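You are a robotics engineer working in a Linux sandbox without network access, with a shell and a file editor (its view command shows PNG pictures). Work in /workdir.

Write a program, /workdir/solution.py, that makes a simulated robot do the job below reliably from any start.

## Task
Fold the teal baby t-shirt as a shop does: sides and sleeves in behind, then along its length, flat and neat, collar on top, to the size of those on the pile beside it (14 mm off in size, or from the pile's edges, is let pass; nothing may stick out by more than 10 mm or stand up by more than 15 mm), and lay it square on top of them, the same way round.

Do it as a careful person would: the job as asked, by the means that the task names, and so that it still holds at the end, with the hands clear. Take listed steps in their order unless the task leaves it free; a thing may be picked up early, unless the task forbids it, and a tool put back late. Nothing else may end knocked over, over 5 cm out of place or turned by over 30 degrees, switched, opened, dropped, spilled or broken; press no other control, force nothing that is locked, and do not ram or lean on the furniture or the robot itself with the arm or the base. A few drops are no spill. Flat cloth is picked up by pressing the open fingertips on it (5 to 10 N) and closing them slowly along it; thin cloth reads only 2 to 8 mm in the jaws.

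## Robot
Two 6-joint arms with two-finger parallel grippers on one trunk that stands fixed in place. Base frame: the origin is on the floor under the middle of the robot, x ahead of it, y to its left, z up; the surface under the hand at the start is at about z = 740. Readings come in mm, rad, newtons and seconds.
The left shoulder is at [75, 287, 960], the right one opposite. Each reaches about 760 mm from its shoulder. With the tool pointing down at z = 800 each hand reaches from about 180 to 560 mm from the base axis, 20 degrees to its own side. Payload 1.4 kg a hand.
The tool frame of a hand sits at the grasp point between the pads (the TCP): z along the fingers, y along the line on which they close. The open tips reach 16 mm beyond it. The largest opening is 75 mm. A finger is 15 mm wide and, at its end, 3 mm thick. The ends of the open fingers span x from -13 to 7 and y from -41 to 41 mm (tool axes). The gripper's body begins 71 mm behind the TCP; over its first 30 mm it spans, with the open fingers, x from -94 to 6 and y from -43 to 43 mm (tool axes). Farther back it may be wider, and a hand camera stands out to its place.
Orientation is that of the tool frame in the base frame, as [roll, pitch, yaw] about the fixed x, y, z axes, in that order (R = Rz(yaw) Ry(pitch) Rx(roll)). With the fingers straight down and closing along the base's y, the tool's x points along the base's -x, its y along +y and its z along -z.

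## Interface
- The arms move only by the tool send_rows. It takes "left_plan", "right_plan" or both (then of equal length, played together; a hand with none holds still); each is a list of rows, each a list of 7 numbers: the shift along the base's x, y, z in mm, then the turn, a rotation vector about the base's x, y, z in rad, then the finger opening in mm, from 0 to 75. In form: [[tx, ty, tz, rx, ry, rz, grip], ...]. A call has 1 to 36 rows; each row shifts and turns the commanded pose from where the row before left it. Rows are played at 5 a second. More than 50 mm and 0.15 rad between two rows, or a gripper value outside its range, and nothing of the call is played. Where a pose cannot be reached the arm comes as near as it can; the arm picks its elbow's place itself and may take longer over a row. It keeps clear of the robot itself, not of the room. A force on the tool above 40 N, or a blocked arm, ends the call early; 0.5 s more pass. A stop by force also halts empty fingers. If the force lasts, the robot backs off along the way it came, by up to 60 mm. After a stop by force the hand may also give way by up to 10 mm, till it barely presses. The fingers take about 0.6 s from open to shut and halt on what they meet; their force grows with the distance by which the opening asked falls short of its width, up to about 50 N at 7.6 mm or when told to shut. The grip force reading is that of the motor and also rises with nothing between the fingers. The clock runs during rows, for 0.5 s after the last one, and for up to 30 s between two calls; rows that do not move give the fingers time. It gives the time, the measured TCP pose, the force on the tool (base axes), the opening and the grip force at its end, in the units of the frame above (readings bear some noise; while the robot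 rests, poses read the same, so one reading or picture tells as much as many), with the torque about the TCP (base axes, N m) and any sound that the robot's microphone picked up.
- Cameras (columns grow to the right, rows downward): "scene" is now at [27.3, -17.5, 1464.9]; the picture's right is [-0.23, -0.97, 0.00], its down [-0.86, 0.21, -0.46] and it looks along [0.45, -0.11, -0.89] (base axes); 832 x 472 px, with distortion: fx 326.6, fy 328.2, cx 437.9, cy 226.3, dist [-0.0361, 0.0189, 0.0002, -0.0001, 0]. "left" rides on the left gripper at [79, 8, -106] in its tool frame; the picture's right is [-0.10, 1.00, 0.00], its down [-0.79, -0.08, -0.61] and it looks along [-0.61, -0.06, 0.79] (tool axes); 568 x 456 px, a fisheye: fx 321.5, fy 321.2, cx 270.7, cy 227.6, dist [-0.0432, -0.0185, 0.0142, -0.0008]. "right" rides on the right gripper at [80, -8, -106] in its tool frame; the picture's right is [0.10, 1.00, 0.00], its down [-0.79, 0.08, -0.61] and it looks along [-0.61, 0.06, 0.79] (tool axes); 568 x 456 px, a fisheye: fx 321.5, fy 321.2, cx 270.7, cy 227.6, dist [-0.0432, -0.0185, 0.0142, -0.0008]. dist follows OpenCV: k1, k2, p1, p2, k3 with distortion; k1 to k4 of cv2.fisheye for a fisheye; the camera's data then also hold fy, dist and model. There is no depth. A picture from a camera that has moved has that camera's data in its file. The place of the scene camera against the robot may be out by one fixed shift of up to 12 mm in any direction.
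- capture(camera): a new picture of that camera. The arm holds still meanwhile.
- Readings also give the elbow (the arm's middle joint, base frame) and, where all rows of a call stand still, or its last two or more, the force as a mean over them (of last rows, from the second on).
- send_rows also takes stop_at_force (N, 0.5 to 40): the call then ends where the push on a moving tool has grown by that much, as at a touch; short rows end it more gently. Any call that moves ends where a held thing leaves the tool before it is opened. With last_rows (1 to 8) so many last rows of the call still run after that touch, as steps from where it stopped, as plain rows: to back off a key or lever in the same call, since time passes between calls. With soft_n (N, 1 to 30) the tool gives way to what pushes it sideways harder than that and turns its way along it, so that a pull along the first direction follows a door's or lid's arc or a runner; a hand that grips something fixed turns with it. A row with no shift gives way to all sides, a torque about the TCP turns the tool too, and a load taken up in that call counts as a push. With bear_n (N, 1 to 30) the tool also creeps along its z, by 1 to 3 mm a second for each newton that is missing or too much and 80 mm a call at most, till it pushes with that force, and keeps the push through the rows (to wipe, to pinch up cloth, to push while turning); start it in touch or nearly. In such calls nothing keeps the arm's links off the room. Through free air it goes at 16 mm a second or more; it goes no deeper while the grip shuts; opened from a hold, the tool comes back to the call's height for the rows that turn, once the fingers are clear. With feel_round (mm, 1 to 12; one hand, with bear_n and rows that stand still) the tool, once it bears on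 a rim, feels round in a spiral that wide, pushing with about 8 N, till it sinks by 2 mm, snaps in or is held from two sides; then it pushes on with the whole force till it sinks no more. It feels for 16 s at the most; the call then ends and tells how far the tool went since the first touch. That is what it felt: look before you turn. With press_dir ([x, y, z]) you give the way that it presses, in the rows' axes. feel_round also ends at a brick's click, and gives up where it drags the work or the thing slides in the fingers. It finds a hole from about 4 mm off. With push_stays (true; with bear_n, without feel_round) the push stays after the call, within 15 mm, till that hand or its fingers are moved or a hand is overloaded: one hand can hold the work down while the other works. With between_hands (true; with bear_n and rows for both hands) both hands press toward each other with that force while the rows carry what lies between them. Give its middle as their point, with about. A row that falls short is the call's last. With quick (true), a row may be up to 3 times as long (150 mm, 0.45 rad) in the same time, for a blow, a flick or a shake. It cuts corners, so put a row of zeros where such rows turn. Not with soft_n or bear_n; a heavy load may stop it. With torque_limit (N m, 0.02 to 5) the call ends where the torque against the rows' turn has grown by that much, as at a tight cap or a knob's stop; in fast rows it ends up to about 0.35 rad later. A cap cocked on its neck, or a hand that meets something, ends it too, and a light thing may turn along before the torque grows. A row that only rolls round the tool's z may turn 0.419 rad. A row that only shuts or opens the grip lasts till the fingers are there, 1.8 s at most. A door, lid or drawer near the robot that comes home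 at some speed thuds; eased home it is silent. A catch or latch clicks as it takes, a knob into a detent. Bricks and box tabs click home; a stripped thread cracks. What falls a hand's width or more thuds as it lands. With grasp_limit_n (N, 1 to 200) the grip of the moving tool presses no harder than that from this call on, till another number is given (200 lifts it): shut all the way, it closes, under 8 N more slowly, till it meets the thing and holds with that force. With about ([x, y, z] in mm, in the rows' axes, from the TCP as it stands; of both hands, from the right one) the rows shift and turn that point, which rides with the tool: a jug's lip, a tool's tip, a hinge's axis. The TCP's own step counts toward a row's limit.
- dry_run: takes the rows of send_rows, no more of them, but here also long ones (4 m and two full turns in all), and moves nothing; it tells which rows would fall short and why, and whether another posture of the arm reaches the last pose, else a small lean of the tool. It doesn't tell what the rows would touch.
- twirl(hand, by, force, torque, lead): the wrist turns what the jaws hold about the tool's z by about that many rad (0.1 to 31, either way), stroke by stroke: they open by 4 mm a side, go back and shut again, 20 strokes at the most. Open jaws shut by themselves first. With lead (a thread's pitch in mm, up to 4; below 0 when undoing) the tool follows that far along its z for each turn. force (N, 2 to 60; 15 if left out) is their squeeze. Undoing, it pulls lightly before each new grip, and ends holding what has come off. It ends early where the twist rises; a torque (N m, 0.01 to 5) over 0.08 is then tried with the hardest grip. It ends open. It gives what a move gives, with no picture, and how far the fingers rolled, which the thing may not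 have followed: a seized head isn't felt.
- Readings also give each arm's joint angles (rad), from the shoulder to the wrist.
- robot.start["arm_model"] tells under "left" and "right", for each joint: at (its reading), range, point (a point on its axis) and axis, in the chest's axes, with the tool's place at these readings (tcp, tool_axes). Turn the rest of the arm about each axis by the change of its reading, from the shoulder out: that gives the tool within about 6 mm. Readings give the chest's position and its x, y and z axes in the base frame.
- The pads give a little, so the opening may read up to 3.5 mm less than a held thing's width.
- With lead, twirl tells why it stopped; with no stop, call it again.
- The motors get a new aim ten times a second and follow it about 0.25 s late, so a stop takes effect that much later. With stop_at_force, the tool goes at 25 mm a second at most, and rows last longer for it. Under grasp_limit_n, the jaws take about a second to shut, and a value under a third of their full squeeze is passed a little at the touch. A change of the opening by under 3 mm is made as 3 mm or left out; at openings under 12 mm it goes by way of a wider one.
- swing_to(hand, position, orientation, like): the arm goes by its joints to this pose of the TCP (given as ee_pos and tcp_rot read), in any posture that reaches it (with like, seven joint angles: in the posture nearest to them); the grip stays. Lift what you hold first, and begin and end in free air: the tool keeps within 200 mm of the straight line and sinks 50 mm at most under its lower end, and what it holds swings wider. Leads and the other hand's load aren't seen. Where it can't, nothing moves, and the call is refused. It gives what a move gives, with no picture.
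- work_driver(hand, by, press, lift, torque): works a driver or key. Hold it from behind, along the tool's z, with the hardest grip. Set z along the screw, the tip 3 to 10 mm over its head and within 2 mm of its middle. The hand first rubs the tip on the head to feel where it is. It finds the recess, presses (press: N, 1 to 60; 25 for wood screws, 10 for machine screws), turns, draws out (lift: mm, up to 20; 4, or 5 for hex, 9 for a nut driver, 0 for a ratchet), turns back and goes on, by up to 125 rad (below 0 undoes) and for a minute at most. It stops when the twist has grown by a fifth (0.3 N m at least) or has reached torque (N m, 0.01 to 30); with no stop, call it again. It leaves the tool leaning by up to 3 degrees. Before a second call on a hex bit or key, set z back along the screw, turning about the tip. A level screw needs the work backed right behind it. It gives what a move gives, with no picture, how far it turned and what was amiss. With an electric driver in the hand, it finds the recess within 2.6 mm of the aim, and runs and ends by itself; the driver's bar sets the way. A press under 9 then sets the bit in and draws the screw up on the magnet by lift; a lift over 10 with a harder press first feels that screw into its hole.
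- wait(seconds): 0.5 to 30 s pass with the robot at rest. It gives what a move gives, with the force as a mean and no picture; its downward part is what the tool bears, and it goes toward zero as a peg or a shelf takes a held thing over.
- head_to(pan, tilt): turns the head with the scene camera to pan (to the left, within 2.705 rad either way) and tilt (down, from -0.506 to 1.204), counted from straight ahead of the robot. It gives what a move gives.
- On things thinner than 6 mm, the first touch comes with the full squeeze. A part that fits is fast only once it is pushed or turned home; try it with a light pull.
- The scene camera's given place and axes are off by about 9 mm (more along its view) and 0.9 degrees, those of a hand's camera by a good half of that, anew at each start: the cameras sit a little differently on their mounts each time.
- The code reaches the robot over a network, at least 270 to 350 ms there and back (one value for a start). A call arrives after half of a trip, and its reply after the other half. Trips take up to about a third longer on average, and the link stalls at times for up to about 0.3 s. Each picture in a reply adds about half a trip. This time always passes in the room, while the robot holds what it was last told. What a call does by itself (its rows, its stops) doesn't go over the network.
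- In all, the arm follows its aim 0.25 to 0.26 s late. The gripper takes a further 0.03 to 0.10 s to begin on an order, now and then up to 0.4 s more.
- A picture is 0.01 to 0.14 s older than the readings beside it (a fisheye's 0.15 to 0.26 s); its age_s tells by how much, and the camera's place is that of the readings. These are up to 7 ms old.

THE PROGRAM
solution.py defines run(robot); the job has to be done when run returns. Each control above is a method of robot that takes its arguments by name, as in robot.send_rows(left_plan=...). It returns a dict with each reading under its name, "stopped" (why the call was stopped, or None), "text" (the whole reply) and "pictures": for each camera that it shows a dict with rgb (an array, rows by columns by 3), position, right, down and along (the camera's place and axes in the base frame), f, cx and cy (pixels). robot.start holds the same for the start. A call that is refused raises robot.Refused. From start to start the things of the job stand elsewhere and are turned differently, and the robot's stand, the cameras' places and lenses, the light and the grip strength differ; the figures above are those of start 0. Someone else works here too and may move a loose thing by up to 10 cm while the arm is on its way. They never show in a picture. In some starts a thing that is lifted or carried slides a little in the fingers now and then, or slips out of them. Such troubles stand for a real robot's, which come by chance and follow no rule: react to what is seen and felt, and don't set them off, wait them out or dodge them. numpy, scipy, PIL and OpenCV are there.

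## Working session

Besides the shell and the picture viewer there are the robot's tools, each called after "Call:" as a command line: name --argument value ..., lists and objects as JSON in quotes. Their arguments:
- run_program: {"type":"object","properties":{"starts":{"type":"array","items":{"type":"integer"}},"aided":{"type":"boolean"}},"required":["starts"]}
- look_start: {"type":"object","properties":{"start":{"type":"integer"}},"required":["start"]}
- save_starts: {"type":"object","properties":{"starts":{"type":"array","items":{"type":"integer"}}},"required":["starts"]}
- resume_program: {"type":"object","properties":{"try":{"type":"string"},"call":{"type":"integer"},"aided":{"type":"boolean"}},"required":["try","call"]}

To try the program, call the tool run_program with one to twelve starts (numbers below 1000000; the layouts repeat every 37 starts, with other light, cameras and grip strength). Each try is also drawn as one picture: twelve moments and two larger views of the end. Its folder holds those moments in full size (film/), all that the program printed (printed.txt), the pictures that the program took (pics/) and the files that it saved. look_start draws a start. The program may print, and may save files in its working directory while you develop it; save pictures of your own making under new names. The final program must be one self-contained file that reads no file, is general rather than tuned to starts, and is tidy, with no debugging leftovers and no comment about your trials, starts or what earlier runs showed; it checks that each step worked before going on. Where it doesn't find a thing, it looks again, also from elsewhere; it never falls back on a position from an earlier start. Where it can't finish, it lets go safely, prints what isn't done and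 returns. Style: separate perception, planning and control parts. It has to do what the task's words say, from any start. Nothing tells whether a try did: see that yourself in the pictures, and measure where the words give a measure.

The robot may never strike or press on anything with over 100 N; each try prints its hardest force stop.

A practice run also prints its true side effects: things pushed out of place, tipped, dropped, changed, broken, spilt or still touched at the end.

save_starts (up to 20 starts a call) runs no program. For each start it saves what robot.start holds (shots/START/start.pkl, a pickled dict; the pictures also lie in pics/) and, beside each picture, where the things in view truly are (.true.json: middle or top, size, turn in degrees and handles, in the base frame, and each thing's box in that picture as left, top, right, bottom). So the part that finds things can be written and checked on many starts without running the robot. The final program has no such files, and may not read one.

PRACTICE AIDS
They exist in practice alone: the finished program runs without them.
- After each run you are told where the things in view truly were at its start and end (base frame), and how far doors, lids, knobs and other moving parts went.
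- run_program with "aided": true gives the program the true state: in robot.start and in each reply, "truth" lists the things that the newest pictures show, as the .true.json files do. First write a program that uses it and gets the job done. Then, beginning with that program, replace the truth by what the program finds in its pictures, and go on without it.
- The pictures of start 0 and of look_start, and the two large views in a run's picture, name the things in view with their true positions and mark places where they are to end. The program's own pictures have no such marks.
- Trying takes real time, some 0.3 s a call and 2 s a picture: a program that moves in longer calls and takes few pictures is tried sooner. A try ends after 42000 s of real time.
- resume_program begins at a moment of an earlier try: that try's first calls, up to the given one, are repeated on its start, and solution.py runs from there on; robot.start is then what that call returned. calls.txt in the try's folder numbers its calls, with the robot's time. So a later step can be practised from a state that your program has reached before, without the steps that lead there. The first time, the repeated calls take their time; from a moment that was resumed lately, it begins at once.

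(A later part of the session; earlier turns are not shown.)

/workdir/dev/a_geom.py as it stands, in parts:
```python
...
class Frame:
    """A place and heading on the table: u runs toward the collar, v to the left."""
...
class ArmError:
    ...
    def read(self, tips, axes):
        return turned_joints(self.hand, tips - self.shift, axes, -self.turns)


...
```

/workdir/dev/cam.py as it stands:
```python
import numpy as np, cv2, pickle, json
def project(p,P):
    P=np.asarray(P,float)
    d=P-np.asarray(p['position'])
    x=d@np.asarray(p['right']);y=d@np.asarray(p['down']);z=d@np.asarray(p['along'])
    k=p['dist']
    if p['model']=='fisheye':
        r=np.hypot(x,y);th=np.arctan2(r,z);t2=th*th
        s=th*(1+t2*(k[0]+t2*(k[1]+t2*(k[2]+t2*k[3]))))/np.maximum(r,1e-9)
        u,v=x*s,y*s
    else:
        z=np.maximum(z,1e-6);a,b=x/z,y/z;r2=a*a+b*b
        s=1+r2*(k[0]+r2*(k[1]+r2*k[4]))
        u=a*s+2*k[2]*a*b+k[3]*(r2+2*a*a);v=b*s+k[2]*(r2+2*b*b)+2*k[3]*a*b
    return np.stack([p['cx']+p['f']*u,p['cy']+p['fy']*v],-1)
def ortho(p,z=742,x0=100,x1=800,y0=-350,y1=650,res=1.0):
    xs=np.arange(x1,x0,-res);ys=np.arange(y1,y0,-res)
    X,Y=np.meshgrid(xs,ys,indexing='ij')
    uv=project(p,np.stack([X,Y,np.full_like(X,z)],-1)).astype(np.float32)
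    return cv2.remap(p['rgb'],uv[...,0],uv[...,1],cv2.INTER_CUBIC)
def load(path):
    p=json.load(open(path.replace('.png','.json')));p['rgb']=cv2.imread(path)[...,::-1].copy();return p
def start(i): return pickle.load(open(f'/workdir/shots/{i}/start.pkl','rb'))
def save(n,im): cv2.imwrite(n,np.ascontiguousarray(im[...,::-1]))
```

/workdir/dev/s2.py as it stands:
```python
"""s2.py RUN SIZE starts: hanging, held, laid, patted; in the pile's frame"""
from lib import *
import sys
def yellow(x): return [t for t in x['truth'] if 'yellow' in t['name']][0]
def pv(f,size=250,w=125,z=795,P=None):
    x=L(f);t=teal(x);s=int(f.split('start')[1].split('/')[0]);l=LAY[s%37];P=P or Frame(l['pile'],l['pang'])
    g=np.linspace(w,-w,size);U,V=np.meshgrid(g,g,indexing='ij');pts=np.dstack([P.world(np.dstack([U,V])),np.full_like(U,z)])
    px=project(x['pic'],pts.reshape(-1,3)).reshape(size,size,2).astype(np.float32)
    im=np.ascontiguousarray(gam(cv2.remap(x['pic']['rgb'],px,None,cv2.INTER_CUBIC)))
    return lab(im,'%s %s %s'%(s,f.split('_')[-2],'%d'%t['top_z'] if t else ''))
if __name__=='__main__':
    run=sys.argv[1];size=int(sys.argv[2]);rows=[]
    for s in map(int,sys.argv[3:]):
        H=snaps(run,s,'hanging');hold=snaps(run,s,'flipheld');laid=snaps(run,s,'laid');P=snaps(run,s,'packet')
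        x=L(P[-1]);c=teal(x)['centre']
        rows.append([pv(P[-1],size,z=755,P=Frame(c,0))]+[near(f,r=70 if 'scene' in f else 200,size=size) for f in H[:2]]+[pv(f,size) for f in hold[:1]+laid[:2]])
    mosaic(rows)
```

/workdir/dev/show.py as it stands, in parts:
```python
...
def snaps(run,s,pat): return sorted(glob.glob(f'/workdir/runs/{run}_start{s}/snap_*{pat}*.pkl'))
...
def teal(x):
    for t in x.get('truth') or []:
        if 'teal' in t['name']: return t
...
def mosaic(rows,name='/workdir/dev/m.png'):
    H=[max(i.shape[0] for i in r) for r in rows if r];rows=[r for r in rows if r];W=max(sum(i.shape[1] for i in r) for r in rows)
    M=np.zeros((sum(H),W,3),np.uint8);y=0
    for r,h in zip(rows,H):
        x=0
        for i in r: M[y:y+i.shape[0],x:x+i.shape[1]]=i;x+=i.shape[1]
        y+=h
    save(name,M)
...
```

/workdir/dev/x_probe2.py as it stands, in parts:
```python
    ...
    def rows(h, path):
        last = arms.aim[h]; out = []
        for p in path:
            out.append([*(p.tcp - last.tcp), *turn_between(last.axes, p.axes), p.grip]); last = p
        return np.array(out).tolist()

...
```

```bash
cd /workdir/dev; cat a_geom.py c_kin.py
```

```text
"""Folds a baby t-shirt as a shop does and lays it on the pile beside it.

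The shirt lies face down with its collar away from the robot. The hands first look at it to learn where they really
are. They fold in one side, then the other, and bring the hem over to the collar. Two fingertips turn this packet round;
both hands turn it face up, take it by its sides and lay it on the pile, and one pats it flat.
Lengths are in mm, angles in rad.
"""
import time  # DEV
from collections import namedtuple
from copy import copy

import cv2
import numpy as np
from scipy.ndimage import gaussian_filter1d, map_coordinates, minimum_filter1d
from scipy.optimize import least_squares
from scipy.spatial.transform import Rotation
from scipy.stats import theilslopes

# ---------------------------------------------------------------------------------------------------- geometry

HANDS = ("left", "right")
SIDE = {"left": 1.0, "right": -1.0}
UP = np.array([0.0, 0.0, 1.0])
TABLE_Z = 740.0
PILE_TOP = 40.0
TIP = np.array([2.0, 0.0, 16.0])
DEG = np.pi / 180
FINGERS_DOWN = np.diag([-1.0, 1.0, -1.0])


class Trouble(Exception):
    """The job cannot go on."""


class Again(Trouble):
    """A step did not work, but may be begun anew."""


class NoHold(Again):
    """The jaws have not got, or not kept, all the cloth that they should."""


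def other(hand):
    return "right" if hand == "left" else "left"


def unit(v):
    return np.asarray(v, float) / np.maximum(np.linalg.norm(v, axis=-1, keepdims=True), 1e-9)


def dot(a, b):
    return (a * b).sum(-1, keepdims=True)


def level(xy):
    return np.array([xy[0], xy[1], 0.0])


def heading(angle):
    return np.array([np.cos(angle), np.sin(angle)])


def wrapped(angle):
    return (angle + np.pi) % (2 * np.pi) - np.pi


def closing_line(angles):
    return heading(angles[0] + np.pi / 2)


def at_height(xy, height):
    return np.array([xy[0], xy[1], TABLE_Z + height])


def tool_axes(angles):
    """angles: yaw, lean, tilt. Fingers down, leant forward about the closing line, tilted left, then turned."""
    turns = np.asarray(angles, float)[..., [1, 2, 0]] * [-1, 1, 1]
    return Rotation.from_euler("yxz", turns).as_matrix() @ FINGERS_DOWN


def tool_angles(axes):
    return Rotation.from_matrix(axes @ FINGERS_DOWN).as_euler("yxz")[[2, 0, 1]] * [1, -1, 1]


def turn_between(a, b):
    return Rotation.from_matrix(b @ a.T).as_rotvec()


class Frame:
    """A place and heading on the table: u runs toward the collar, v to the left."""

    def __init__(self, origin, angle):
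        self.origin, self.angle = np.array(origin[:2], float), float(angle)
        self.u, self.v = heading(angle), heading(angle + np.pi / 2)

    def turned(self, uv):
        uv = np.asarray(uv, float)
        return uv[..., :1] * self.u + uv[..., 1:2] * self.v

    def world(self, uv):
        return self.origin + self.turned(uv)

    def local(self, xy):
        d = np.asarray(xy, float)[..., :2] - self.origin
        return np.stack([d @ self.u, d @ self.v], -1)


class Pose:
    """The point between the fingertips, the tool's angles and the opening."""

    def __init__(self, tip, angles, grip):
        self.tip, self.angles, self.grip = np.array(tip, float), np.array(angles, float), float(grip)
        self.axes = tool_axes(self.angles)

    @property
    def tcp(self):
        return self.tip - self.axes @ TIP

    def moved(self, shift=(0, 0, 0), grip=None):
        return Pose(self.tip + shift, self.angles, self.grip if grip is None else grip)

    def toward(self, goal, share):
        return Pose(*(a + share * (b - a) for a, b in
                      ((self.tip, goal.tip), (self.angles, goal.angles), (self.grip, goal.grip))))


SHOULDER = {"left": np.array([60.0, 300.0, 960.0]), "right": np.array([60.0, -300.0, 960.0])}
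UPPER_ARM, FOREARM = 264.0, 252.3


def slope(v, out):
    return np.arctan2(v[:, 2:], dot(v, out))


def arm_chain(hand, tips, axes):
    """For many poses of the tool: the directions of the six joints' axes from the shoulder out, and a point on each."""
    x, z = axes[:, :, 0], axes[:, :, 2]
    knuckle = tips - axes @ TIP - 44 * x - 169.9 * z
    out = unit((knuckle - SHOULDER[hand]) * [1, 1, 0])
    across = np.cross(UP, out)
    link = unit(z - dot(z, across) * across)
    wrist, shoulder = knuckle - 70.4 * link, SHOULDER[hand] + 20 * out
    span = np.linalg.norm(wrist - shoulder, axis=1, keepdims=True)
    rise = slope(wrist - shoulder, out) + np.arccos(
        np.clip((UPPER_ARM ** 2 + span ** 2 - FOREARM ** 2) / (2 * UPPER_ARM * span), -1, 1))
    elbow = shoulder + UPPER_ARM * (np.cos(rise) * out + np.sin(rise) * UP)
    return (np.stack([UP + 0 * out, across, across, across, np.cross(across, link), z], 1),
            np.stack([shoulder - 20 * out, shoulder, elbow, wrist, knuckle, knuckle], 1))


def turned_joints(hand, tips, axes, turns):
    """The poses that the tool takes if every joint turns on by so much."""
    directions, points = arm_chain(hand, tips, axes)
    steps = Rotation.from_rotvec((directions * turns[:, None]).reshape(-1, 3)).as_matrix().reshape(-1, 6, 3, 3)
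    for k in reversed(range(6)):
        tips = points[:, k] + np.einsum("nij,nj->ni", steps[:, k], tips - points[:, k])
        axes = steps[:, k] @ axes
    return tips, axes


class ArmError:
    """How an arm really stands against its readings: an offset of each joint, and a shift of the whole."""

    def __init__(self, hand, turns, shift):
        self.hand, self.turns, self.shift = hand, turns, shift

    def real(self, tips, axes):
        tips, axes = turned_joints(self.hand, tips, axes, self.turns)
        return tips + self.shift, axes

    def read(self, tips, axes):
        return turned_joints(self.hand, tips - self.shift, axes, -self.turns)


def convert(mapping, poses):
    tips, axes = mapping(np.array([p.tip for p in poses]), np.array([p.axes for p in poses]))
    return [Pose(tip, tool_angles(turned), p.grip) for tip, turned, p in zip(tips, axes, poses)]


# ---------------------------------------------------------------------------------------- planning: the arms

# Balls that fill the arm: link (upper arm, forearm, wrist, hand), centre in that link's axes, radius.
BALLS = np.array([(0, 80, 0, 0, 38), (0, 140, 0, 0, 38), (0, 200, 0, 0, 38),
                  (1, 0, 0, 0, 57), (1, 20, 0, 45, 55), (1, 70, 0, 42, 48), (1, 120, 0, 28, 42), (1, 165, 0, 18, 40),
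                  (1, 210, 0, 10, 36), (2, 0, 0, 0, 42), (2, 70, 0, 0, 34), (2, 70, 0, 45, 34), (2, 70, 0, 85, 34),
                  (3, 93, 0, -122, 20), (3, 40, 0, -120, 12), (3, -45, 0, -141, 34), (3, -11, 25, -71, 28),
                  (3, -11, -25, -71, 28), (3, -73, 32, -79, 26), (3, -73, -32, -79, 26), (3, -8, 0, -33, 24),
                  (3, 3, 0, 5, 10)], float)
LINK, RADII = BALLS[:, 0].astype(int), BALLS[:, 4]


def posture(hand, tips, axes):
    """For many poses: how far the arm is from its joints' limits, and the centres of balls that fill it."""
    y, z = axes[:, :, 1], axes[:, :, 2]
    directions, points = arm_chain(hand, tips, axes)
    across, (shoulder, elbow, wrist, knuckle) = directions[:, 1], points[:, 1:5].swapaxes(0, 1)
    out, link = np.cross(across, UP), unit(knuckle - wrist)
    span = np.linalg.norm(wrist - shoulder, axis=1, keepdims=True)
    pitch = slope(wrist - elbow, out) - slope(link, out) - 0.24
    unrolled = unit(across - dot(across, z) * z)
    roll = np.arctan2(dot(np.cross(y, unrolled), z), dot(unrolled, y))
    slack = np.hstack([508 - span, span - 110, 200 * (1.52 - abs(pitch)), 200 * (2.02 - abs(roll)),
                       200 * (1.4 - abs(np.arcsin(np.clip(dot(z, across), -1, 1))))]).min(1)
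    along = np.stack([unit(elbow - shoulder), unit(wrist - elbow), link], 1)
    sideways = np.broadcast_to(across[:, None], along.shape)
    frames = np.concatenate([np.stack([along, sideways, np.cross(along, sideways)], -1), axes[:, None]], 1)
    origins = np.stack([shoulder, elbow, wrist, tips - axes @ TIP], 1)
    return slack, origins[:, LINK] + (frames[:, LINK] * BALLS[:, None, 1:4]).sum(-1)


def gaps(balls, others, mine=slice(None), theirs=slice(None)):
    a, b = balls[:, mine], others[:, theirs]
    square = dot(a, a) + dot(b, b).swapaxes(1, 2) - 2 * a @ b.swapaxes(1, 2)
    return np.sqrt(np.maximum(square, 0)) - RADII[mine, None] - RADII[theirs]


class Room:
    """What the arms keep clear of: the robot's own shelf, the table, the wall and the cupboard on the right.
    doubt: how far an arm may be from where it is thought to be."""

    def __init__(self, far, right, errors, doubt=0.0):
        self.far, self.right, self.errors, self.doubt = far, right, errors, doubt

    def clearance(self, hand, balls):
        x, y, z = np.moveaxis(balls, -1, 0)
        cupboard = np.hypot(np.maximum(self.far - 355 - x, 0), np.maximum(y - self.right + 62, 0))
        furniture = (np.minimum(cupboard, self.far - x) - RADII).min(1) - 14
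        table = (z - TABLE_Z - RADII)[:, :-2].min(1) - 18
        beyond = np.stack([x - 157, abs(y) - 430, abs(z - 830) - 32])
        shelf = np.linalg.norm(np.maximum(beyond, 0), axis=0) + np.minimum(beyond.max(0), 0)
        foot = np.hypot(np.hypot(x - 60, y - SHOULDER[hand][1]), np.maximum(z - 1000, 0)) - 54
        shelf[:, -2:] -= 12
        body = (np.minimum(shelf, foot) - RADII)[:, LINK >= 2].min(1)
        fold = gaps(balls, balls, LINK == 3, LINK == 0).min((1, 2)) - 5
        return [furniture - self.doubt, table - self.doubt / 2, body - self.doubt / 2, fold]

    def limits(self, poses):
        arms = {hand: posture(hand, *pose) for hand, pose in poses.items()}
        spare = [row for hand, (slack, balls) in arms.items() for row in [slack] + self.clearance(hand, balls)]
        if len(arms) == 2:
            apart, arm = gaps(arms["left"][1], arms["right"][1]) - self.doubt, LINK < 3
            spare += [apart[:, arm].min((1, 2)) - 12, apart[:, :, arm].min((1, 2)) - 12,
                      apart[:, ~arm][:, :, ~arm].min((1, 2)) - 8]
        return np.array(spare)

    def spare(self, poses):
        """poses: hand -> (tips, angles). The room to spare in mm, a row for each kind of limit; the limits hold both
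        for the arms as they really stand and as the robot reads them."""
        real = {hand: (tips, tool_axes(angles)) for hand, (tips, angles) in poses.items()}
        return np.minimum(self.limits(real), self.limits({hand: self.errors[hand].read(*real[hand]) for hand in real}))

    def spare_along(self, paths):
        return self.spare({hand: (np.array([p.tip for p in path]), np.array([p.angles for p in path]))
                           for hand, path in paths.items()})


def blend(way, t):
    """The weights of a way's points at the shares t of its length."""
    length = np.concatenate([[0], np.cumsum(np.linalg.norm(np.diff(way, axis=0), axis=1) + 1e-6)])
    return np.stack([np.interp(t * length[-1], length, column) for column in np.eye(len(way))], -1)


class Move:
    """A hand's wished way from one pose to another, and how freely the planner may depart from it.
    sweep: how far along its closing line the hand stands from the start before it has pinched.
    yawing: the least and the most by which the yaw at the start may depart."""

    def __init__(self, start, goal, free_start=(0, 0, 0), free_goal=(0, 0, 0), roam=0.0, way=None, sweep=0.0,
                 yawing=(-np.pi, np.pi)):
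        self.start, self.goal, self.grip = start, goal, goal.grip
        self.roam, self.sweep, self.yawing = roam, sweep, yawing
        self.freedom = np.array([free_start, free_goal, (0.3, 0.25, 0.25)], float)
        self.way = np.array([start.tip, goal.tip] if way is None else way, float)

    def at(self, t, x):
        """Tips and angles at the shares t of the way, for each row of departures x."""
        tips = blend(self.way, t) @ self.way
        t = t[None, :, None]
        bump = 4 * t * (1 - t)
        first, last, middle = (self.freedom[k] * x[:, None, 3 * k:3 * k + 3] for k in range(3))
        first[..., 0] = np.clip(first[..., 0], *self.yawing)
        angles = (1 - t) * (self.start.angles + first) + t * (self.goal.angles + last) + bump * middle
        shift = self.roam * x[:, None, 9:12]
        shift[..., 2] = np.maximum(shift[..., 2], 0)
        return tips + bump * shift, angles


class Track:
    """A fixed way with the tool's angles at each of its points, and the changes to them that the planner may make."""

    def __init__(self, way, angles, changes, grip, sweep=0.0):
        self.way, self.angles, self.grip, self.sweep = np.array(way, float), np.array(angles, float), grip, sweep
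        self.changes = np.array([np.broadcast_to(change, self.angles.shape) for change in changes])

    def at(self, t, x):
        weights = blend(self.way, t)
        angles = self.angles + np.tensordot(x[:, :len(self.changes)], self.changes, 1)
        return np.tile(weights @ self.way, (len(x), 1, 1)), weights @ angles


def minimise(residuals, size):
    """Damped Gauss-Newton from the wish itself and, if that stays tight, from the best of some samples."""
    def descend(x):
        for _ in range(18):
            r = residuals(np.vstack([x, x + 0.02 * np.eye(size)]))
            slope = (r[1:] - r[0]) / 0.02
            steps = np.array([np.linalg.solve(slope @ slope.T + damping * np.eye(size), -slope @ r[0])
                              for damping in (0, 3, 30, 300)])
            tries = x + np.vstack([steps, 0.4 * steps])
            costs = (residuals(tries) ** 2).sum(1)
            if costs.min() > 0.99 * (r[0] ** 2).sum() - 1e-3:
                return (r[0] ** 2).sum(), x
            x = tries[np.argmin(costs)]
        return costs.min(), x

    best = descend(np.zeros(size))
    chance = np.random.default_rng(0)
    for side, enough in ((1, 12), (-1, 16), (0, 20), (-1, 30), (1, 40), (-1, 50)):
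        if best[0] > enough:
            samples = 0.6 * side * best[1] + chance.normal(size=(100, size))
            seeds = samples[np.argsort((residuals(samples) ** 2).sum(1))[:2]]
            best = min([best] + [descend(x) for x in seeds], key=lambda found: found[0])
    return best[1]


def plan_moves(room, moves, step=42.0, hover=0.0, still=None, count=15):
    """Paths for hands that move together, each from its first pose to its last, at most step mm a row.
    There is also room to hover that high over both ends. still: the poses of the hands that stay."""
    checks = np.append(np.linspace(0, 1, count), [0, 0, 1])

    def residuals(x):
        poses = {}
        for k, (hand, move) in enumerate(moves.items()):
            tips, angles = move.at(checks, x[:, 12 * k:12 * k + 12])
            yaw = angles[:, -3:-1, :1]
            tips[:, -3:-1] += move.sweep * (np.cos(yaw) * [0, 1, 0] - np.sin(yaw) * [1, 0, 0])
            tips[:, -2:, 2] += hover
            poses[hand] = tips.reshape(-1, 3), angles.reshape(-1, 3)
        for hand, pose in (still or {}).items():
            poses.setdefault(hand, tuple(np.tile(v, (len(x) * len(checks), 1)) for v in (pose.tip, pose.angles)))
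        spare = room.spare(poses).T.reshape(len(x), -1)
        return np.hstack([x, np.minimum(spare - 8, 0) / 4 + np.minimum(spare - 2, 0) / 2])

    x = minimise(residuals, 12 * len(moves))

    def ways(t):
        return [np.vstack(move.at(t, x[None, 12 * k:12 * k + 12])) for k, move in enumerate(moves.values())]

    fine = np.linspace(0, 1, 200)
    rows = (np.linalg.norm(np.diff(ways(fine), axis=2), axis=3) / [[step], [0.125]]).max((0, 1))
    rows = np.append(0, np.cumsum(rows + 1e-6))
    eased = np.linspace(0, 1, max(int(np.ceil(1.15 * rows[-1])), 2) + 1)
    eased = 0.7 * eased + 0.3 * (3 * eased ** 2 - 2 * eased ** 3)
    return {hand: [Pose(*pose, move.grip) for pose in zip(*way)]
            for (hand, move), way in zip(moves.items(), ways(np.interp(eased * rows[-1], rows, fine)))}


def line(start, goal, step=43.0, least=1):
    turn = np.linalg.norm(goal.angles - start.angles)
    count = max(least, int(np.ceil(max(np.linalg.norm(goal.tip - start.tip) / step, turn / 0.13))))
    return [start.toward(goal, (k + 1) / count) for k in range(count)]
```

```bash
cd /workdir/dev; export OMP_NUM_THREADS=1; cat t9.py; python3 t9.py 035; python3 t9.py 034; cat lg.sh r1.sh; ls /workdir
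```

```text
import re,glob,sys,numpy as np
for run in sys.argv[1:]:
  for d in sorted(glob.glob(f'/workdir/runs/{run}_start*'),key=lambda d:int(d.split('start')[1])):
    L=open(d+'/log.txt').read().split('\n');out=[]
    for i,l in enumerate(L):
        if l.startswith('follow pinched'):
            side=[x for x in L[i:i+8] if x.startswith('HELD')]
            if not side: continue
            side=side[0].split()[1];hh='r' if side=='left' else 'l'
            f=lambda s:[float(x) for x in re.findall(r'-?\d+\.?\d*',s)]
            c=[x for x in L[i+1:i+3] if x.startswith(' t')][0];seg=c.split('|'+hh)[1].split('|')[0];v=f(seg)
            pin=[x for x in L[i-4:i] if x.startswith('PINCH '+('right' if hh=='r' else 'left'))][-1];p=f(pin)
            fh=f([x for x in L[i:i+8] if x.startswith('follow held')][0]);fo=f([x for x in L[i:i+30] if x.startswith('FOLDED')][0])
            out.append('%s op%2d y%3d l%3d drag%4d,%3d z%2d(%3d) held%3d,%3d,%2d cr%s'%(side[0],p[5],p[2],p[3],*f(l)[:2],v[2]-740,v[5],*fh[:3],np.round(fo[:2]).astype(int)))
    if side: print(run,'%2s'%d.split('start')[1],' | '.join(out))
035 43 l op36 y 52 l 10 drag  -6,  6 z20(  1) held -2, -4, 1 cr[71 77] | r op36 y-64 l 20 drag  -5,-15 z23(  3) held  0, 27,-7 cr[85 84]
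035 49 l op31 y 32 l 14 drag  -6,  8 z19(  0) held  2,  2, 0 cr[74 78] | r op25 y  0 l 14 drag  -2,-11 z20(  0) held  0,  1, 0 cr[76 76]
035 52 l op27 y 10 l  5 drag  -4,  2 z19(  0) held -1,  0, 0 cr[73 78] | r op35 y-52 l 12 drag  -5, -3 z20(  0) held  0,  1, 0 cr[73 77]
035 54 l op29 y 11 l  6 drag  -5,  7 z19(  0) held  0, -1, 0 cr[78 76] | r op35 y-72 l -7 drag  -5, -2 z17( -1) held  2,  1, 0 cr[73 75]
035 55 l op34 y 55 l  4 drag  -4, -3 z18( -1) held  0,  4, 0 cr[71 80] | r op35 y-44 l 23 drag  -6,-17 z19(  0) held -1,  6,-1 cr[77 74]
035 59 l op34 y 56 l  9 drag  -5, -1 z21(  1) held  0,  2, 0 cr[73 73] | r op35 y-59 l 22 drag  -6, -6 z16( -3) held -2,  7,-2 cr[78 85]
035 60 l op26 y  4 l 40 drag  -1, 12 z10( -9) held -1, -3, 0 cr[75 73] | r op29 y-25 l 17 drag  -2, -9 z21(  1) held  1,  0, 0 cr[75 83]
035 75 l op35 y 46 l  7 drag  -5,  2 z19(  0) held -4, -4, 1 cr[73 78] | r op37 y-58 l  4 drag  -4, -6 z18(  0) held -2,  5,-1 cr[77 72]
035 83 l op28 y 24 l -2 drag  -6,  2 z20(  0) held  0,  3, 0 cr[76 76] | r op34 y-47 l 15 drag  -2,-14 z20(  1) held  2,  4,-1 cr[74 78]
035 85 l op35 y 55 l 23 drag  -8, 11 z21(  1) held -3, -7, 1 cr[72 75] | r op35 y-63 l  3 drag  -6, -7 z18( -1) held  0,  3,-1 cr[77 77]
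035 90 l op34 y 45 l 20 drag  -5,  7 z17( -2) held -1, -4, 1 cr[74 75] | r op26 y  9 l 13 drag  -2, -9 z21(  1) held  0,  5,-1 cr[76 83]
035 109 l op30 y 25 l  1 drag  -3,  6 z20(  0) held  1,  0, 0 cr[75 76] | r op35 y-52 l  8 drag  -4, -8 z19(  0) held  0,  2, 0 cr[74 72]
034  2 l op32 y 43 l -1 drag  -5,  0 z20(  1) held  1,  4, 0 cr[70 74] | r op34 y-61 l 11 drag  -5, -5 z17( -2) held -3, 12,-3 cr[81 72]
034 27 l op33 y 53 l  6 drag  -4, -2 z22(  2) held -1,  1, 0 cr[72 73] | r op35 y-47 l 17 drag  -7,-27 z18(  0) held  2,  2, 0 cr[80 77]
034 30 l op26 y  2 l 40 drag  -1, 10 z15( -3) held -2, -4, 1 cr[78 73] | r op27 y-21 l 17 drag  -1, -5 z21(  1) held  0, -1, 0 cr[70 79]
034 38 l op35 y 47 l  8 drag  -5,  4 z18(  0) held -2, -1, 0 cr[74 74] | r op35 y-51 l  6 drag  -2, -7 z20(  1) held  0,  3, 0 cr[76 71]
034 42 l op32 y 28 l 40 drag  -4, 18 z11( -8) held -3, -6, 1 cr[67 73] | r op27 y-13 l 18 drag  -1, -9 z21(  1) held  0,  4,-1 cr[75 70]
034 46 l op27 y 22 l -1 drag  -5,  1 z17( -1) held  0,  0, 0 cr[75 69] | r op34 y-39 l 14 drag  -3,-12 z20(  1) held  3,  1, 0 cr[78 77]
034 47 l op35 y 60 l 15 drag  -5,  4 z20(  1) held -7, -9, 2 cr[75 67] | r op35 y-56 l  8 drag  -4, -9 z20(  1) held  0,  2, 0 cr[75 71]
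034 48 l op32 y 33 l  2 drag  -4,  5 z18( -1) held  0,  1, 0 cr[76 74] | r op32 y-58 l  3 drag  -4, -5 z18(  0) held  0,  2, 0 cr[75 68]
034 53 l op34 y 45 l 19 drag  -4,  6 z18(  0) held -1, -1, 0 cr[72 73] | r op34 y-31 l 16 drag  -1, -7 z21(  2) held  0,  0, 0 cr[74 70]
034 63 l op34 y 41 l 10 drag  -4,  5 z18(  0) held -2, -4, 1 cr[74 72] | r op37 y-59 l 23 drag  -4,-14 z20(  0) held  0,  0, 0 cr[75 89]
034 72 l op34 y 49 l -2 drag  -4,  2 z19(  0) held  1,  2, 0 cr[76 71] | r op34 y-62 l 19 drag  -4, -2 z20(  1) held -1, -1, 0 cr[74 76]
#!/bin/bash
# lg.sh RUN START [pattern]
grep -E "${3:-HELD|FOLDED|PINCH|PACKET|PILE|SHOVED|ROLL|LAID|RESULT|FINAL|AGAIN|GIVE UP|STOP|REACH|Error}" /workdir/runs/$1_start$2/log.txt | sed -E 's/^ +//; s/\. /  /g; s/ +/ /g' | cut -c1-${W:-150}
#!/bin/bash
for d in $(ls -d ../runs/$1_start* | sort -t t -k3 -n); do [ -d $d ] || continue; s=${d##*start}; echo -n "$s($((s%37))): "; sed -n '/^PILE/,$p' $d/log.txt | grep -E "ROLL|ASTRAY|PINCH|LIFTED|HOLDING|LAID|FINAL|AGAIN|GIVE" | sed -E 's/\. /  /g; s/\.\]/]/g; s/ +/ /g; s/\[ /[/g; s/ \]/]/g; s/ yaw .*//; s/PINCH left/P/' | tr '\n' ';' | sed -E 's/^(ASTRAY[^;]*;)*(ASTRAY[^;]*;ROLL)/\2/' | sed 's/HOLDING/H/g;s/ASTRAY/A/g' | cut -c1-420; echo; done
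__pycache__
dev
pics
runs
shots
solution.py
start0
```

```bash
cd /workdir/dev; for s in 43 59 60 90 75 85 109 49 52 54 55 83; do echo "== $s"; W=130 ./lg.sh 035 $s "HELD|FOLDED"; done; for s in 63 30 27 2; do echo "== 034 $s"; W=130 ./lg.sh 034 $s "HELD|FOLDED"; done
```

```text
== 43
HELD left wish [74 77.] excess [2.3 5.1] [2.5, 2.2]
FOLDED left [71.3 76.8] max 78.8
HELD right wish [76.7 77.2] excess [ nan -5.6] [1.5, 2.0]
FOLDED right [84.8 84.2] max 89.3
== 59
HELD left wish [74 77.] excess [-2.2 -4.1] [2.0, 2.2]
FOLDED left [73.1 73.1] max 74.0
HELD right wish [74.9 80.9] excess [ nan -2.1] [2.2, 1.7]
FOLDED right [78.4 84.8] max 90.3
== 60
HELD left wish [74 77.] excess [ 1.3 -4.1] [2.0, 1.8]
FOLDED left [74.8 73.4] max 76.1
HELD right wish [73.2 80.6] excess [2.4 nan] [2.4, 2.0]
FOLDED right [75 82.8] max 86.1
== 90
HELD left wish [74 77.] excess [-3.3 -2.4] [1.9, 2.3]
FOLDED left [73.9 74.7] max 75.5
HELD right wish [74.1 79.3] excess [nan 1.1] [1.9, 2.1]
FOLDED right [75.5 82.6] max 86.6
== 75
HELD left wish [74 77.] excess [0.9 2.6] [2.4, 3.2]
FOLDED left [72.8 78.3] max 79.7
HELD right wish [75.2 75.7] excess [ 5.5 -6.5] [1.5, 2.5]
FOLDED right [77.2 71.7] max 78.5
== 85
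HELD left wish [74 77.] excess [-3.4 -0.9] [1.6, 3.3]
FOLDED left [71.8 75.3] max 76.6
HELD right wish [76.2 78.7] excess [ 5.8 -2.5] [2.2, 2.5]
FOLDED right [76.8 77.3] max 80.6
== 109
HELD left wish [74 77.] excess [ 4.9 -0.3] [2.0, 1.7]
FOLDED left [75.1 76.2] max 76.9
HELD right wish [72.9 77.8] excess [ 6 -6.5] [1.7, 1.7]
FOLDED right [74.5 72.1] max 76.2
== 49
HELD left wish [74 77.] excess [3.3 0.7] [1.6, 2.8]
FOLDED left [74.2 77.9] max 78.6
HELD right wish [73.8 76.1] excess [6.8 4.4] [1.6, 2.5]
FOLDED right [76.1 76.4] max 78.2
== 52
HELD left wish [74 77.] excess [-1.8 1 ] [2.5, 2.2]
FOLDED left [73.4 77.9] max 78.7
HELD right wish [74.6 76.1] excess [6.8 3.8] [2.5, 2.2]
FOLDED right [73.2 77.4] max 78.7
== 54
HELD left wish [74 77.] excess [ 3.5 -1.1] [1.6, 2.1]
FOLDED left [77.5 76.4] max 78.6
HELD right wish [70.5 77.6] excess [-1.7 -3.7] [1.8, 1.6]
FOLDED right [73.3 74.7] max 75.4
== 55
HELD left wish [74 77.] excess [-4.4 2.1] [2.8, 2.4]
FOLDED left [71.4 79.5] max 81.0
HELD right wish [76.6 74.5] excess [5.6 5.6] [1.0, 1.8]
FOLDED right [76.6 74 ] max 77.7
== 83
HELD left wish [74 77.] excess [ 1.4 -4.5] [1.8, 1.8]
FOLDED left [76 75.7] max 77.7
HELD right wish [72 78.3] excess [11.6 -0.2] [1.8, 1.3]
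FOLDED right [74.2 77.9] max 78.7
== 034 63
HELD left wish [74 73.] excess [-2.6 -0.6] [1.6, 2.1]
FOLDED left [73.5 72 ] max 74.9
HELD right wish [74.5 74 ] excess [-3.3 nan] [1.4, 1.8]
FOLDED right [75 89.] max 90.5
== 034 30
HELD left wish [74 73.] excess [ 3.4 -0.2] [2.4, 0.9]
FOLDED left [77.8 73.3] max 78.5
HELD right wish [70.2 72.7] excess [3.4 nan] [1.8, 2.0]
FOLDED right [70.3 78.8] max 79.9
== 034 27
HELD left wish [74 73.] excess [-2.1 -1.3] [2.0, 3.2]
FOLDED left [72.4 73 ] max 73.7
HELD right wish [75.6 73 ] excess [6.3 5.2] [2.0, 1.5]
FOLDED right [80.3 77.1] max 81.9
== 034 2
HELD left wish [74 73.] excess [2.9 6.3] [2.0, 2.3]
FOLDED left [70.3 74 ] max 75.2
HELD right wish [77.7 72 ] excess [7.6 6.9] [2.6, 2.3]
FOLDED right [81 72.1] max 82.5
```

```bash
cd /workdir/dev; cat show.py | head -80; cat s7.py; ls ../runs/035_start60
```

```text
"""show.py RUN PATTERN [starts] : mosaics of snapshots"""
import sys,glob
from cam import *
def snaps(run,s,pat): return sorted(glob.glob(f'/workdir/runs/{run}_start{s}/snap_*{pat}*.pkl'))
def L(f): return pickle.load(open(f,'rb'))
def teal(x):
    for t in x.get('truth') or []:
        if 'teal' in t['name']: return t
def gam(im,g=.75): return (255*(im/255.)**g).astype(np.uint8)
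def lab(im,t):
    im=np.ascontiguousarray(im);cv2.putText(im,t,(3,14),0,.5,(255,255,255),1,cv2.LINE_AA);return im
def top(f,w=300,h=420,res=1.2,c=None,z=745):
    x=L(f);c=c if c is not None else teal(x)['centre']
    return lab(gam(ortho(x['pic'],z,c[0]-h/2-10,c[0]+h/2-10,c[1]-w/2,c[1]+w/2,res)),f.split('start',1)[1].replace('/snap','')[:-10])
def hand(f,crop=(90,400,110,470),s=1):
    im=L(f)['pic']['rgb'][::-1,::-1][crop[0]:crop[1],crop[2]:crop[3]]
    return lab(gam(cv2.resize(im,None,fx=s,fy=s,interpolation=cv2.INTER_AREA)),f.split('start',1)[1].replace('/snap','')[:-4])
def mosaic(rows,name='/workdir/dev/m.png'):
    H=[max(i.shape[0] for i in r) for r in rows if r];rows=[r for r in rows if r];W=max(sum(i.shape[1] for i in r) for r in rows)
    M=np.zeros((sum(H),W,3),np.uint8);y=0
    for r,h in zip(rows,H):
        x=0
        for i in r: M[y:y+i.shape[0],x:x+i.shape[1]]=i;x+=i.shape[1]
        y+=h
    save(name,M)
def near(f,c=None,r=80,size=256):
    x=L(f);t=teal(x);c=np.array(c if c is not None else t['centre'],float);px=project(x['pic'],c[None])[0].astype(int)
    im=np.pad(x['pic']['rgb'],((r,r),(r,r),(0,0)))[px[1]:px[1]+2*r,px[0]:px[0]+2*r]
    if 'scene' not in f: im=im[::-1,::-1]
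    return lab(gam(cv2.resize(im,(size,size),interpolation=cv2.INTER_CUBIC)),f.split('start',1)[1].replace('/snap','')[:-4]+(' %d'%t['top_z'] if t else ''))
"""s7.py TAG SIZE RUN:START...: top views of one stage"""
from s4 import *
tag=sys.argv[1];size=int(sys.argv[2]);ims=[]
for a in sys.argv[3:]:
    run,s=a.split(':')
    for s in ([int(s)] if s!='*' else sorted(int(d.split('start')[1]) for d in glob.glob(f'/workdir/runs/{run}_start*') if os.path.isdir(d))):
        f=[f for f in snaps(run,s,tag) if 'scene' in f]
        if not f: continue
        x=L(f[0]);t=teal(x)
        if t: c=t['centre']
        else: c=TopView(View(x['pic']),*TABLE_AREA,8).patch(is_teal).centre
        ims.append(pv(f[0],size,125,752,Frame(c,0)))
n=1500//size
mosaic([ims[k:k+n] for k in range(0,len(ims),n)])
calls.txt
film
film.png
log.txt
pics
printed.txt
snap_01_start_scene.pkl
snap_02_start_scene.pkl
snap_03_cal_left.pkl
snap_04_cal_left.pkl
snap_05_cal_left.pkl
snap_06_cal_left.pkl
snap_07_cal_left.pkl
snap_08_cal_left.pkl
snap_09_cal_left.pkl
snap_10_cal_right.pkl
snap_11_cal_right.pkl
snap_12_cal_right.pkl
snap_13_cal_right.pkl
snap_14_cal_right.pkl
snap_15_cal_right.pkl
snap_16_cal_right.pkl
snap_17_start_scene.pkl
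snap_18_locate_scene.pkl
snap_19_locate_scene.pkl
snap_20_hover_scene.pkl
snap_21_pinched_scene.pkl
snap_22_held_scene.pkl
snap_23_folded_scene.pkl
snap_24_locate_scene.pkl
snap_25_hover_scene.pkl
snap_26_pinched_scene.pkl
snap_27_held_scene.pkl
snap_28_folded_scene.pkl
snap_29_locate_scene.pkl
snap_30_hover_scene.pkl
snap_31_drawn_scene.pkl
snap_32_hemheld_scene.pkl
snap_33_packet_scene.pkl
snap_34_pile_scene.pkl
snap_35_packet_scene.pkl
snap_36_slid_scene.pkl
snap_37_hover_scene.pkl
snap_38_shut_left.pkl
snap_39_flipheld_scene.pkl
snap_40_flipheld_scene.pkl
snap_41_flipheld_scene.pkl
snap_42_laid_scene.pkl
snap_43_laid_scene.pkl
snap_44_pat_scene.pkl
snap_45_pat_scene.pkl
snap_46_pat_scene.pkl
snap_47_pat_scene.pkl
snap_48_pat_scene.pkl
snap_49_pat_scene.pkl
snap_50_top_left.pkl
snap_51_top_left.pkl
solution.py
topview.pkl
```

```bash
cd /workdir/dev; export OMP_NUM_THREADS=1; cat > s13.py <<'E'
"""s13.py SIZE RUN:START... : right side fold: held, folded"""
from s4 import *
size=int(sys.argv[1]);rows=[]
for a in sys.argv[2:]:
    run,s=a.split(':');r=[]
    fs=[snaps(run,s,'_folded')[0],snaps(run,s,'_pinched')[1],snaps(run,s,'_held')[1],snaps(run,s,'_folded')[1]]
    c=teal(L(fs[-1]))['centre']
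    for f in fs: r.append(pv(f,size,230,745,Frame(c,0)))
    rows.append(r)
mosaic(rows)
E
python3 s13.py 370 035:43 035:59 035:60 035:90
```

```text
(no output)
```

View /workdir/dev/m.png

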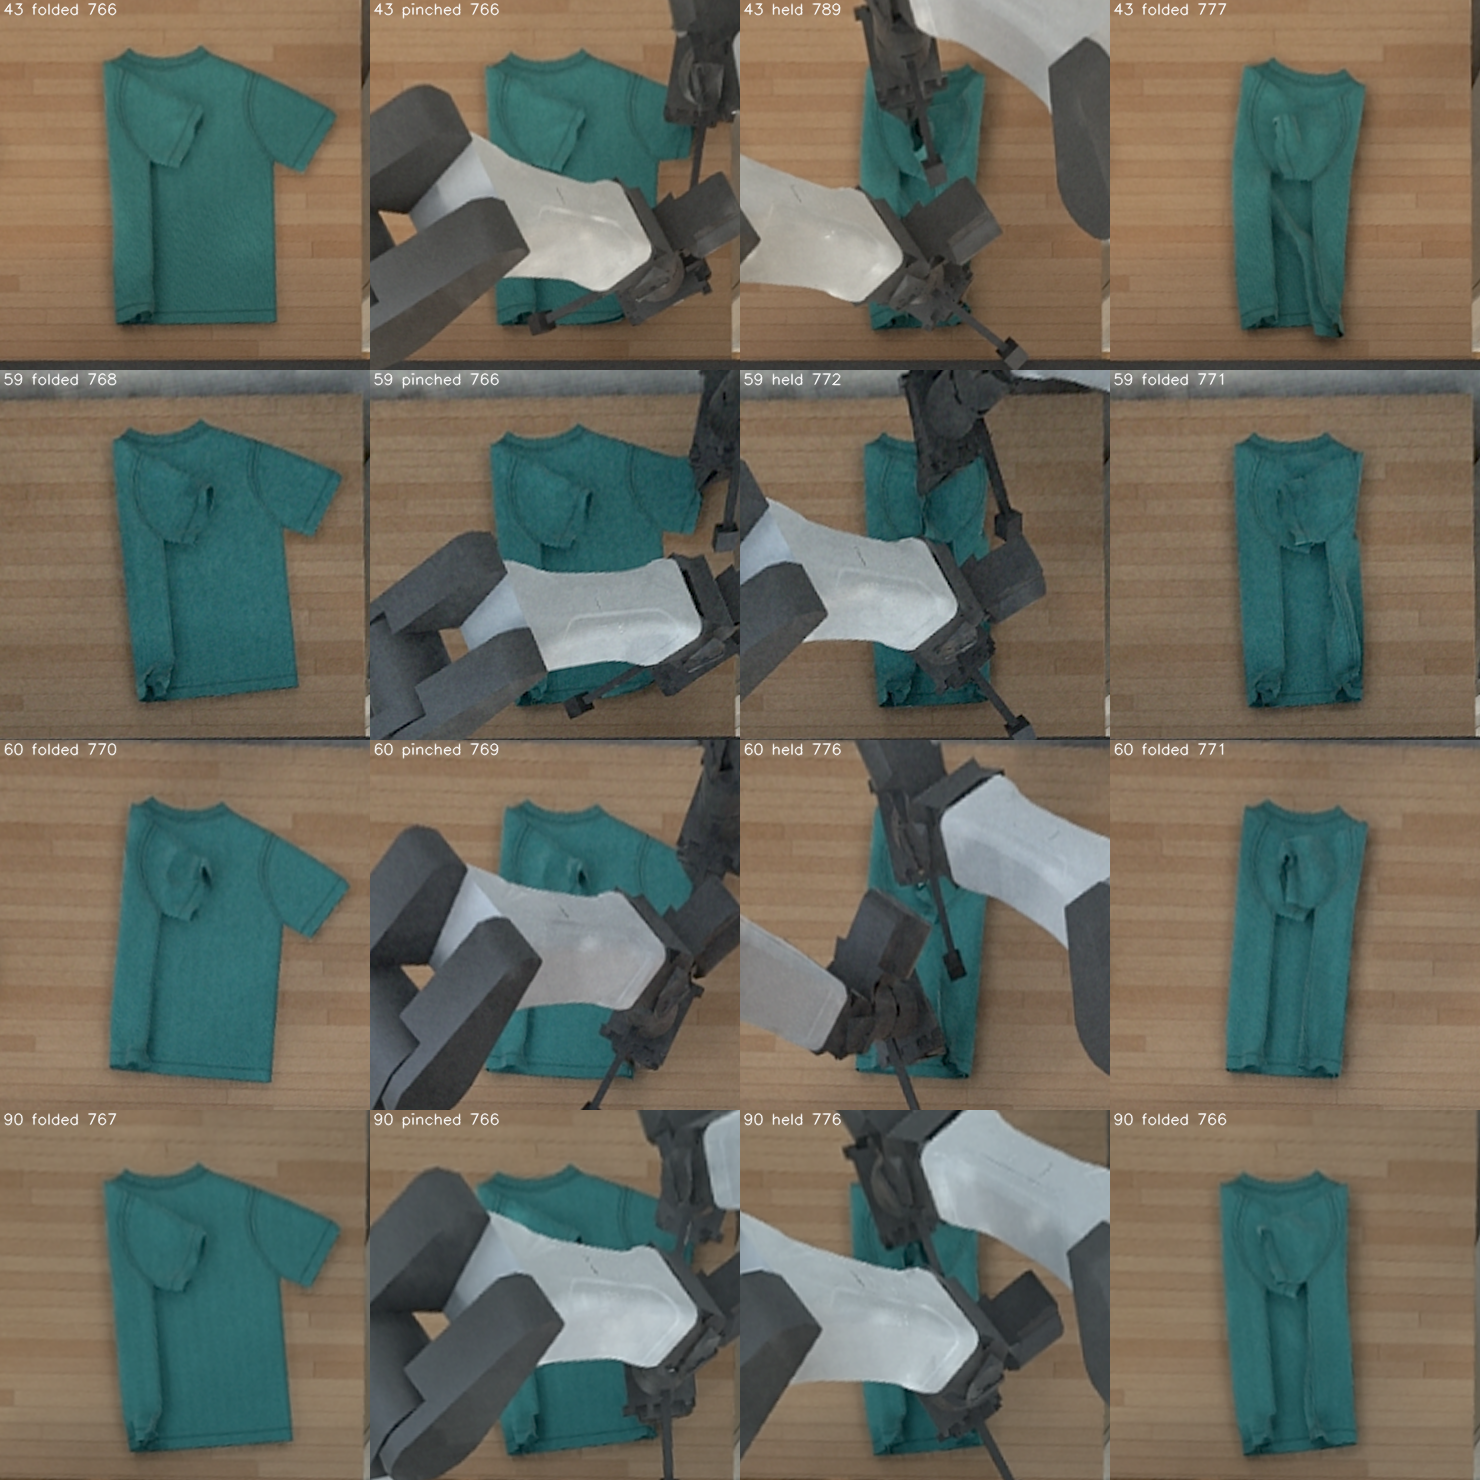

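```bash
cd /workdir/dev; cat > t23.py <<'E'
import re,glob,sys,numpy as np
f=lambda s:[float(x) for x in re.findall(r'-?\d+\.?\d*|nan',s)]
R=[]
for run in sys.argv[1:]:
  for d in sorted(glob.glob(f'/workdir/runs/{run}_start*')):
    try: L=open(d+'/log.txt').read().split('\n')
    except: continue
    for i,l in enumerate(L):
        if l.startswith('HELD ') and 'wish' in l:
            side=l.split()[1];v=f(l)
            fo=[x for x in L[i:i+30] if x.startswith('FOLDED')]
            if not fo: continue
            o=f(fo[0]);fh=f([x for x in L[i-4:i] if x.startswith('follow held')][0])
            R.append((run,int(d.split('start')[1]),side,np.array(v[:2]),np.array(v[2:4]),np.array(o[:2]),fh))
for side in('left','right'):
  for k in (0,1):
    A=[r for r in R if r[2]==side]
    ex=np.array([r[4][k] for r in A]);res=np.array([r[5][k]-r[3][k] for r in A]);ok=~np.isnan(ex)&~np.isnan(res)
    p=np.polyfit(ex[ok],res[ok],1)
    print(side,'hem sh'.split()[k],'n',ok.sum(),'excess %.1f+-%.1f'%(ex[ok].mean(),ex[ok].std()),'res %.1f+-%.1f'%(res[ok].mean(),res[ok].std()),'fit',p.round(2))
    for r in A:
        if np.isnan(r[4][k]): print('   nan',r[0],r[1],r[1]%37,'other',r[4][1-k],'res %.1f'%(r[5][k]-r[3][k]))
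    for r in A:
        if abs(r[5][k]-r[3][k])>5 and not np.isnan(r[4][k]): print('   big',r[0],r[1],r[1]%37,'ex',r[4],'res %.1f'%(r[5][k]-r[3][k]),r[6])
E
python3 t23.py 029 030 031 032 033 034 035; ls ../runs | sed 's/_.*//' | sort | uniq -c | tail -12
```

```text
left hem n 77 excess 0.1+-3.6 res 0.1+-2.3 fit [0.33 0.05]
   nan 029 0 0 other -1.1 res 3.9
   nan 029 11 11 other 1.8 res -0.8
   nan 029 24 24 other -1.0 res -10.8
   nan 029 30 30 other -7.2 res -1.2
   nan 031 0 0 other -2.1 res 7.0
   nan 031 11 11 other 2.9 res -2.1
   nan 031 5 5 other 8.1 res -23.8
   big 029 26 26 ex [-11.5   2.2] res -5.2 [-2.4, -3.8, 1.2, 100.0]
   big 033 5 5 ex [-12.    3.4] res -5.8 [0.8, 0.3, -0.1, 100.0]
   big 034 42 5 ex [-14.2  -0.6] res -6.8 [-3.7, -6.8, 1.6, 100.0]
left sh n 81 excess -0.1+-3.9 res -0.6+-2.6 fit [ 0.51 -0.53]
   nan 030 5 5 other 6.0 res -1.5
   nan 034 41 4 other -2.3 res 3.2
   nan 034 47 10 other 1.9 res -5.9
   big 029 30 30 ex [ nan -7.2] res -5.7 [-2.8, -4.9, 1.7, 100.0]
   big 029 33 33 ex [ -2.  -11.5] res -12.6 [0.0, 0.5, -0.1, 100.0]
   big 029 8 8 ex [ 2.7 -0.1] res -7.3 [-8.5, -4.2, 3.0, 100.0]
   big 029 9 9 ex [ 1.7 -9.8] res -6.4 [0.5, 2.0, -0.2, 100.0]
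   big 031 35 35 ex [ 3.8 -8.8] res -7.8 [0.2, 0.1, 0.0, 99.0]
right hem n 73 excess 5.3+-4.7 res 1.7+-3.8 fit [0.1  1.18]
   nan 029 14 14 other -1.1 res 6.4
   nan 029 24 24 other 0.9 res 8.5
   nan 030 0 0 other 3.0 res 1.8
   nan 031 27 27 other 9.6 res -5.6
   nan 032 16 16 other 0.9 res 2.8
   nan 032 27 27 other 1.1 res 8.1
   nan 033 2 2 other -6.7 res 5.8
   nan 034 41 4 other 6.9 res 8.5
   nan 035 43 6 other -5.6 res 8.1
   nan 035 59 22 other -2.1 res 3.5
   nan 035 90 16 other 1.1 res 1.4
   big 031 11 11 ex [15.7  2.7] res 15.2 [-0.4, 5.1, -1.4, 92.0]
   big 032 14 14 ex [18.9 -6.4] res -16.1 [7.0, 21.7, -5.9, 94.0]
   big 032 2 2 ex [-15.3   5.5] res -10.3 [0.3, 7.2, -2.3, 99.0]
   big 032 9 9 ex [ 6.3 -0.2] res 5.7 [1.3, -3.2, 0.5, 100.0]
   big 033 0 0 ex [ 2.1 -0.4] res 5.3 [-1.6, -0.3, -0.8, 100.0]
   big 033 16 16 ex [ 3.8 -2. ] res 6.6 [-2.0, -0.0, -0.1, 100.0]
   big 033 27 27 ex [9.8 nan] res 9.9 [-0.8, 1.8, -0.8, 100.0]
   big 034 46 9 ex [ 8.1 -2.5] res 5.5 [3.0, 1.6, -0.7, 99.0]
right sh n 63 excess -0.2+-4.6 res -0.2+-3.5 fit [ 0.51 -0.08]
   nan 029 16 16 other 6.9 res -3.8
   nan 029 5 5 other 9.7 res -8.0
   nan 029 8 8 other 2.1 res -3.6
   nan 030 26 26 other 4.0 res -7.2
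   nan 030 30 30 other 2.3 res 0.8
   nan 030 5 5 other 6.2 res -4.3
   nan 031 33 33 other -1.3 res -4.4
   nan 031 5 5 other 8.7 res 2.5
   nan 032 30 30 other 10.8 res 4.0
   nan 032 5 5 other 3.4 res 0.7
   nan 033 1 1 other 7.0 res -3.6
   nan 033 24 24 other 7.0 res 3.0
   nan 033 27 27 other 9.8 res 128.9
   nan 033 30 30 other 6.4 res 3.6
   nan 033 5 5 other 8.5 res -1.2
   nan 034 30 30 other 3.4 res 6.1
   nan 034 42 5 other 7.1 res -2.6
   nan 034 47 10 other 4.5 res -7.4
   nan 034 53 16 other 6.2 res -2.6
   nan 034 63 26 other -3.3 res 15.0
   nan 035 60 23 other 2.4 res 2.2
   big 029 33 33 ex [ 3.3 -0.4] res -5.2 [-1.8, 4.5, -1.7, 100.0]
   big 029 35 35 ex [ 3.3 -6.8] res -6.4 [0.7, 0.6, -0.2, 100.0]
   big 030 14 14 ex [ 6.3 -6.9] res -5.4 [0.6, 2.6, -0.5, 96.0]
   big 030 33 33 ex [ 6.  -9.3] res -7.0 [2.3, -1.2, 0.1, 96.0]
   big 030 35 35 ex [-0.2 -7. ] res -7.3 [0.2, 0.2, -0.1, 100.0]
   big 031 27 27 ex [nan 9.6] res 5.8 [0.2, 0.2, -0.1, 100.0]
   big 031 9 9 ex [6.5 5.1] res 5.6 [0.8, -4.2, 0.8, 100.0]
   big 032 11 11 ex [ 0.  -8.7] res -9.2 [0.5, 0.2, -0.1, 100.0]
   big 033 2 2 ex [ nan -6.7] res -5.8 [-7.9, 16.3, -4.7, 100.0]
   big 034 41 4 ex [nan 6.9] res 5.2 [0.2, 3.6, -1.1, 100.0]
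   big 035 109 35 ex [ 6.  -6.5] res -5.7 [0.3, 2.5, -0.5, 100.0]
   big 035 43 6 ex [ nan -5.6] res 7.0 [0.7, 27.9, -7.4, 82.0]
      1 024
      1 025
      1 026
     12 027
     10 028
     12 029
     12 030
     12 031
     12 032
     12 033
     12 034
     12 035
```

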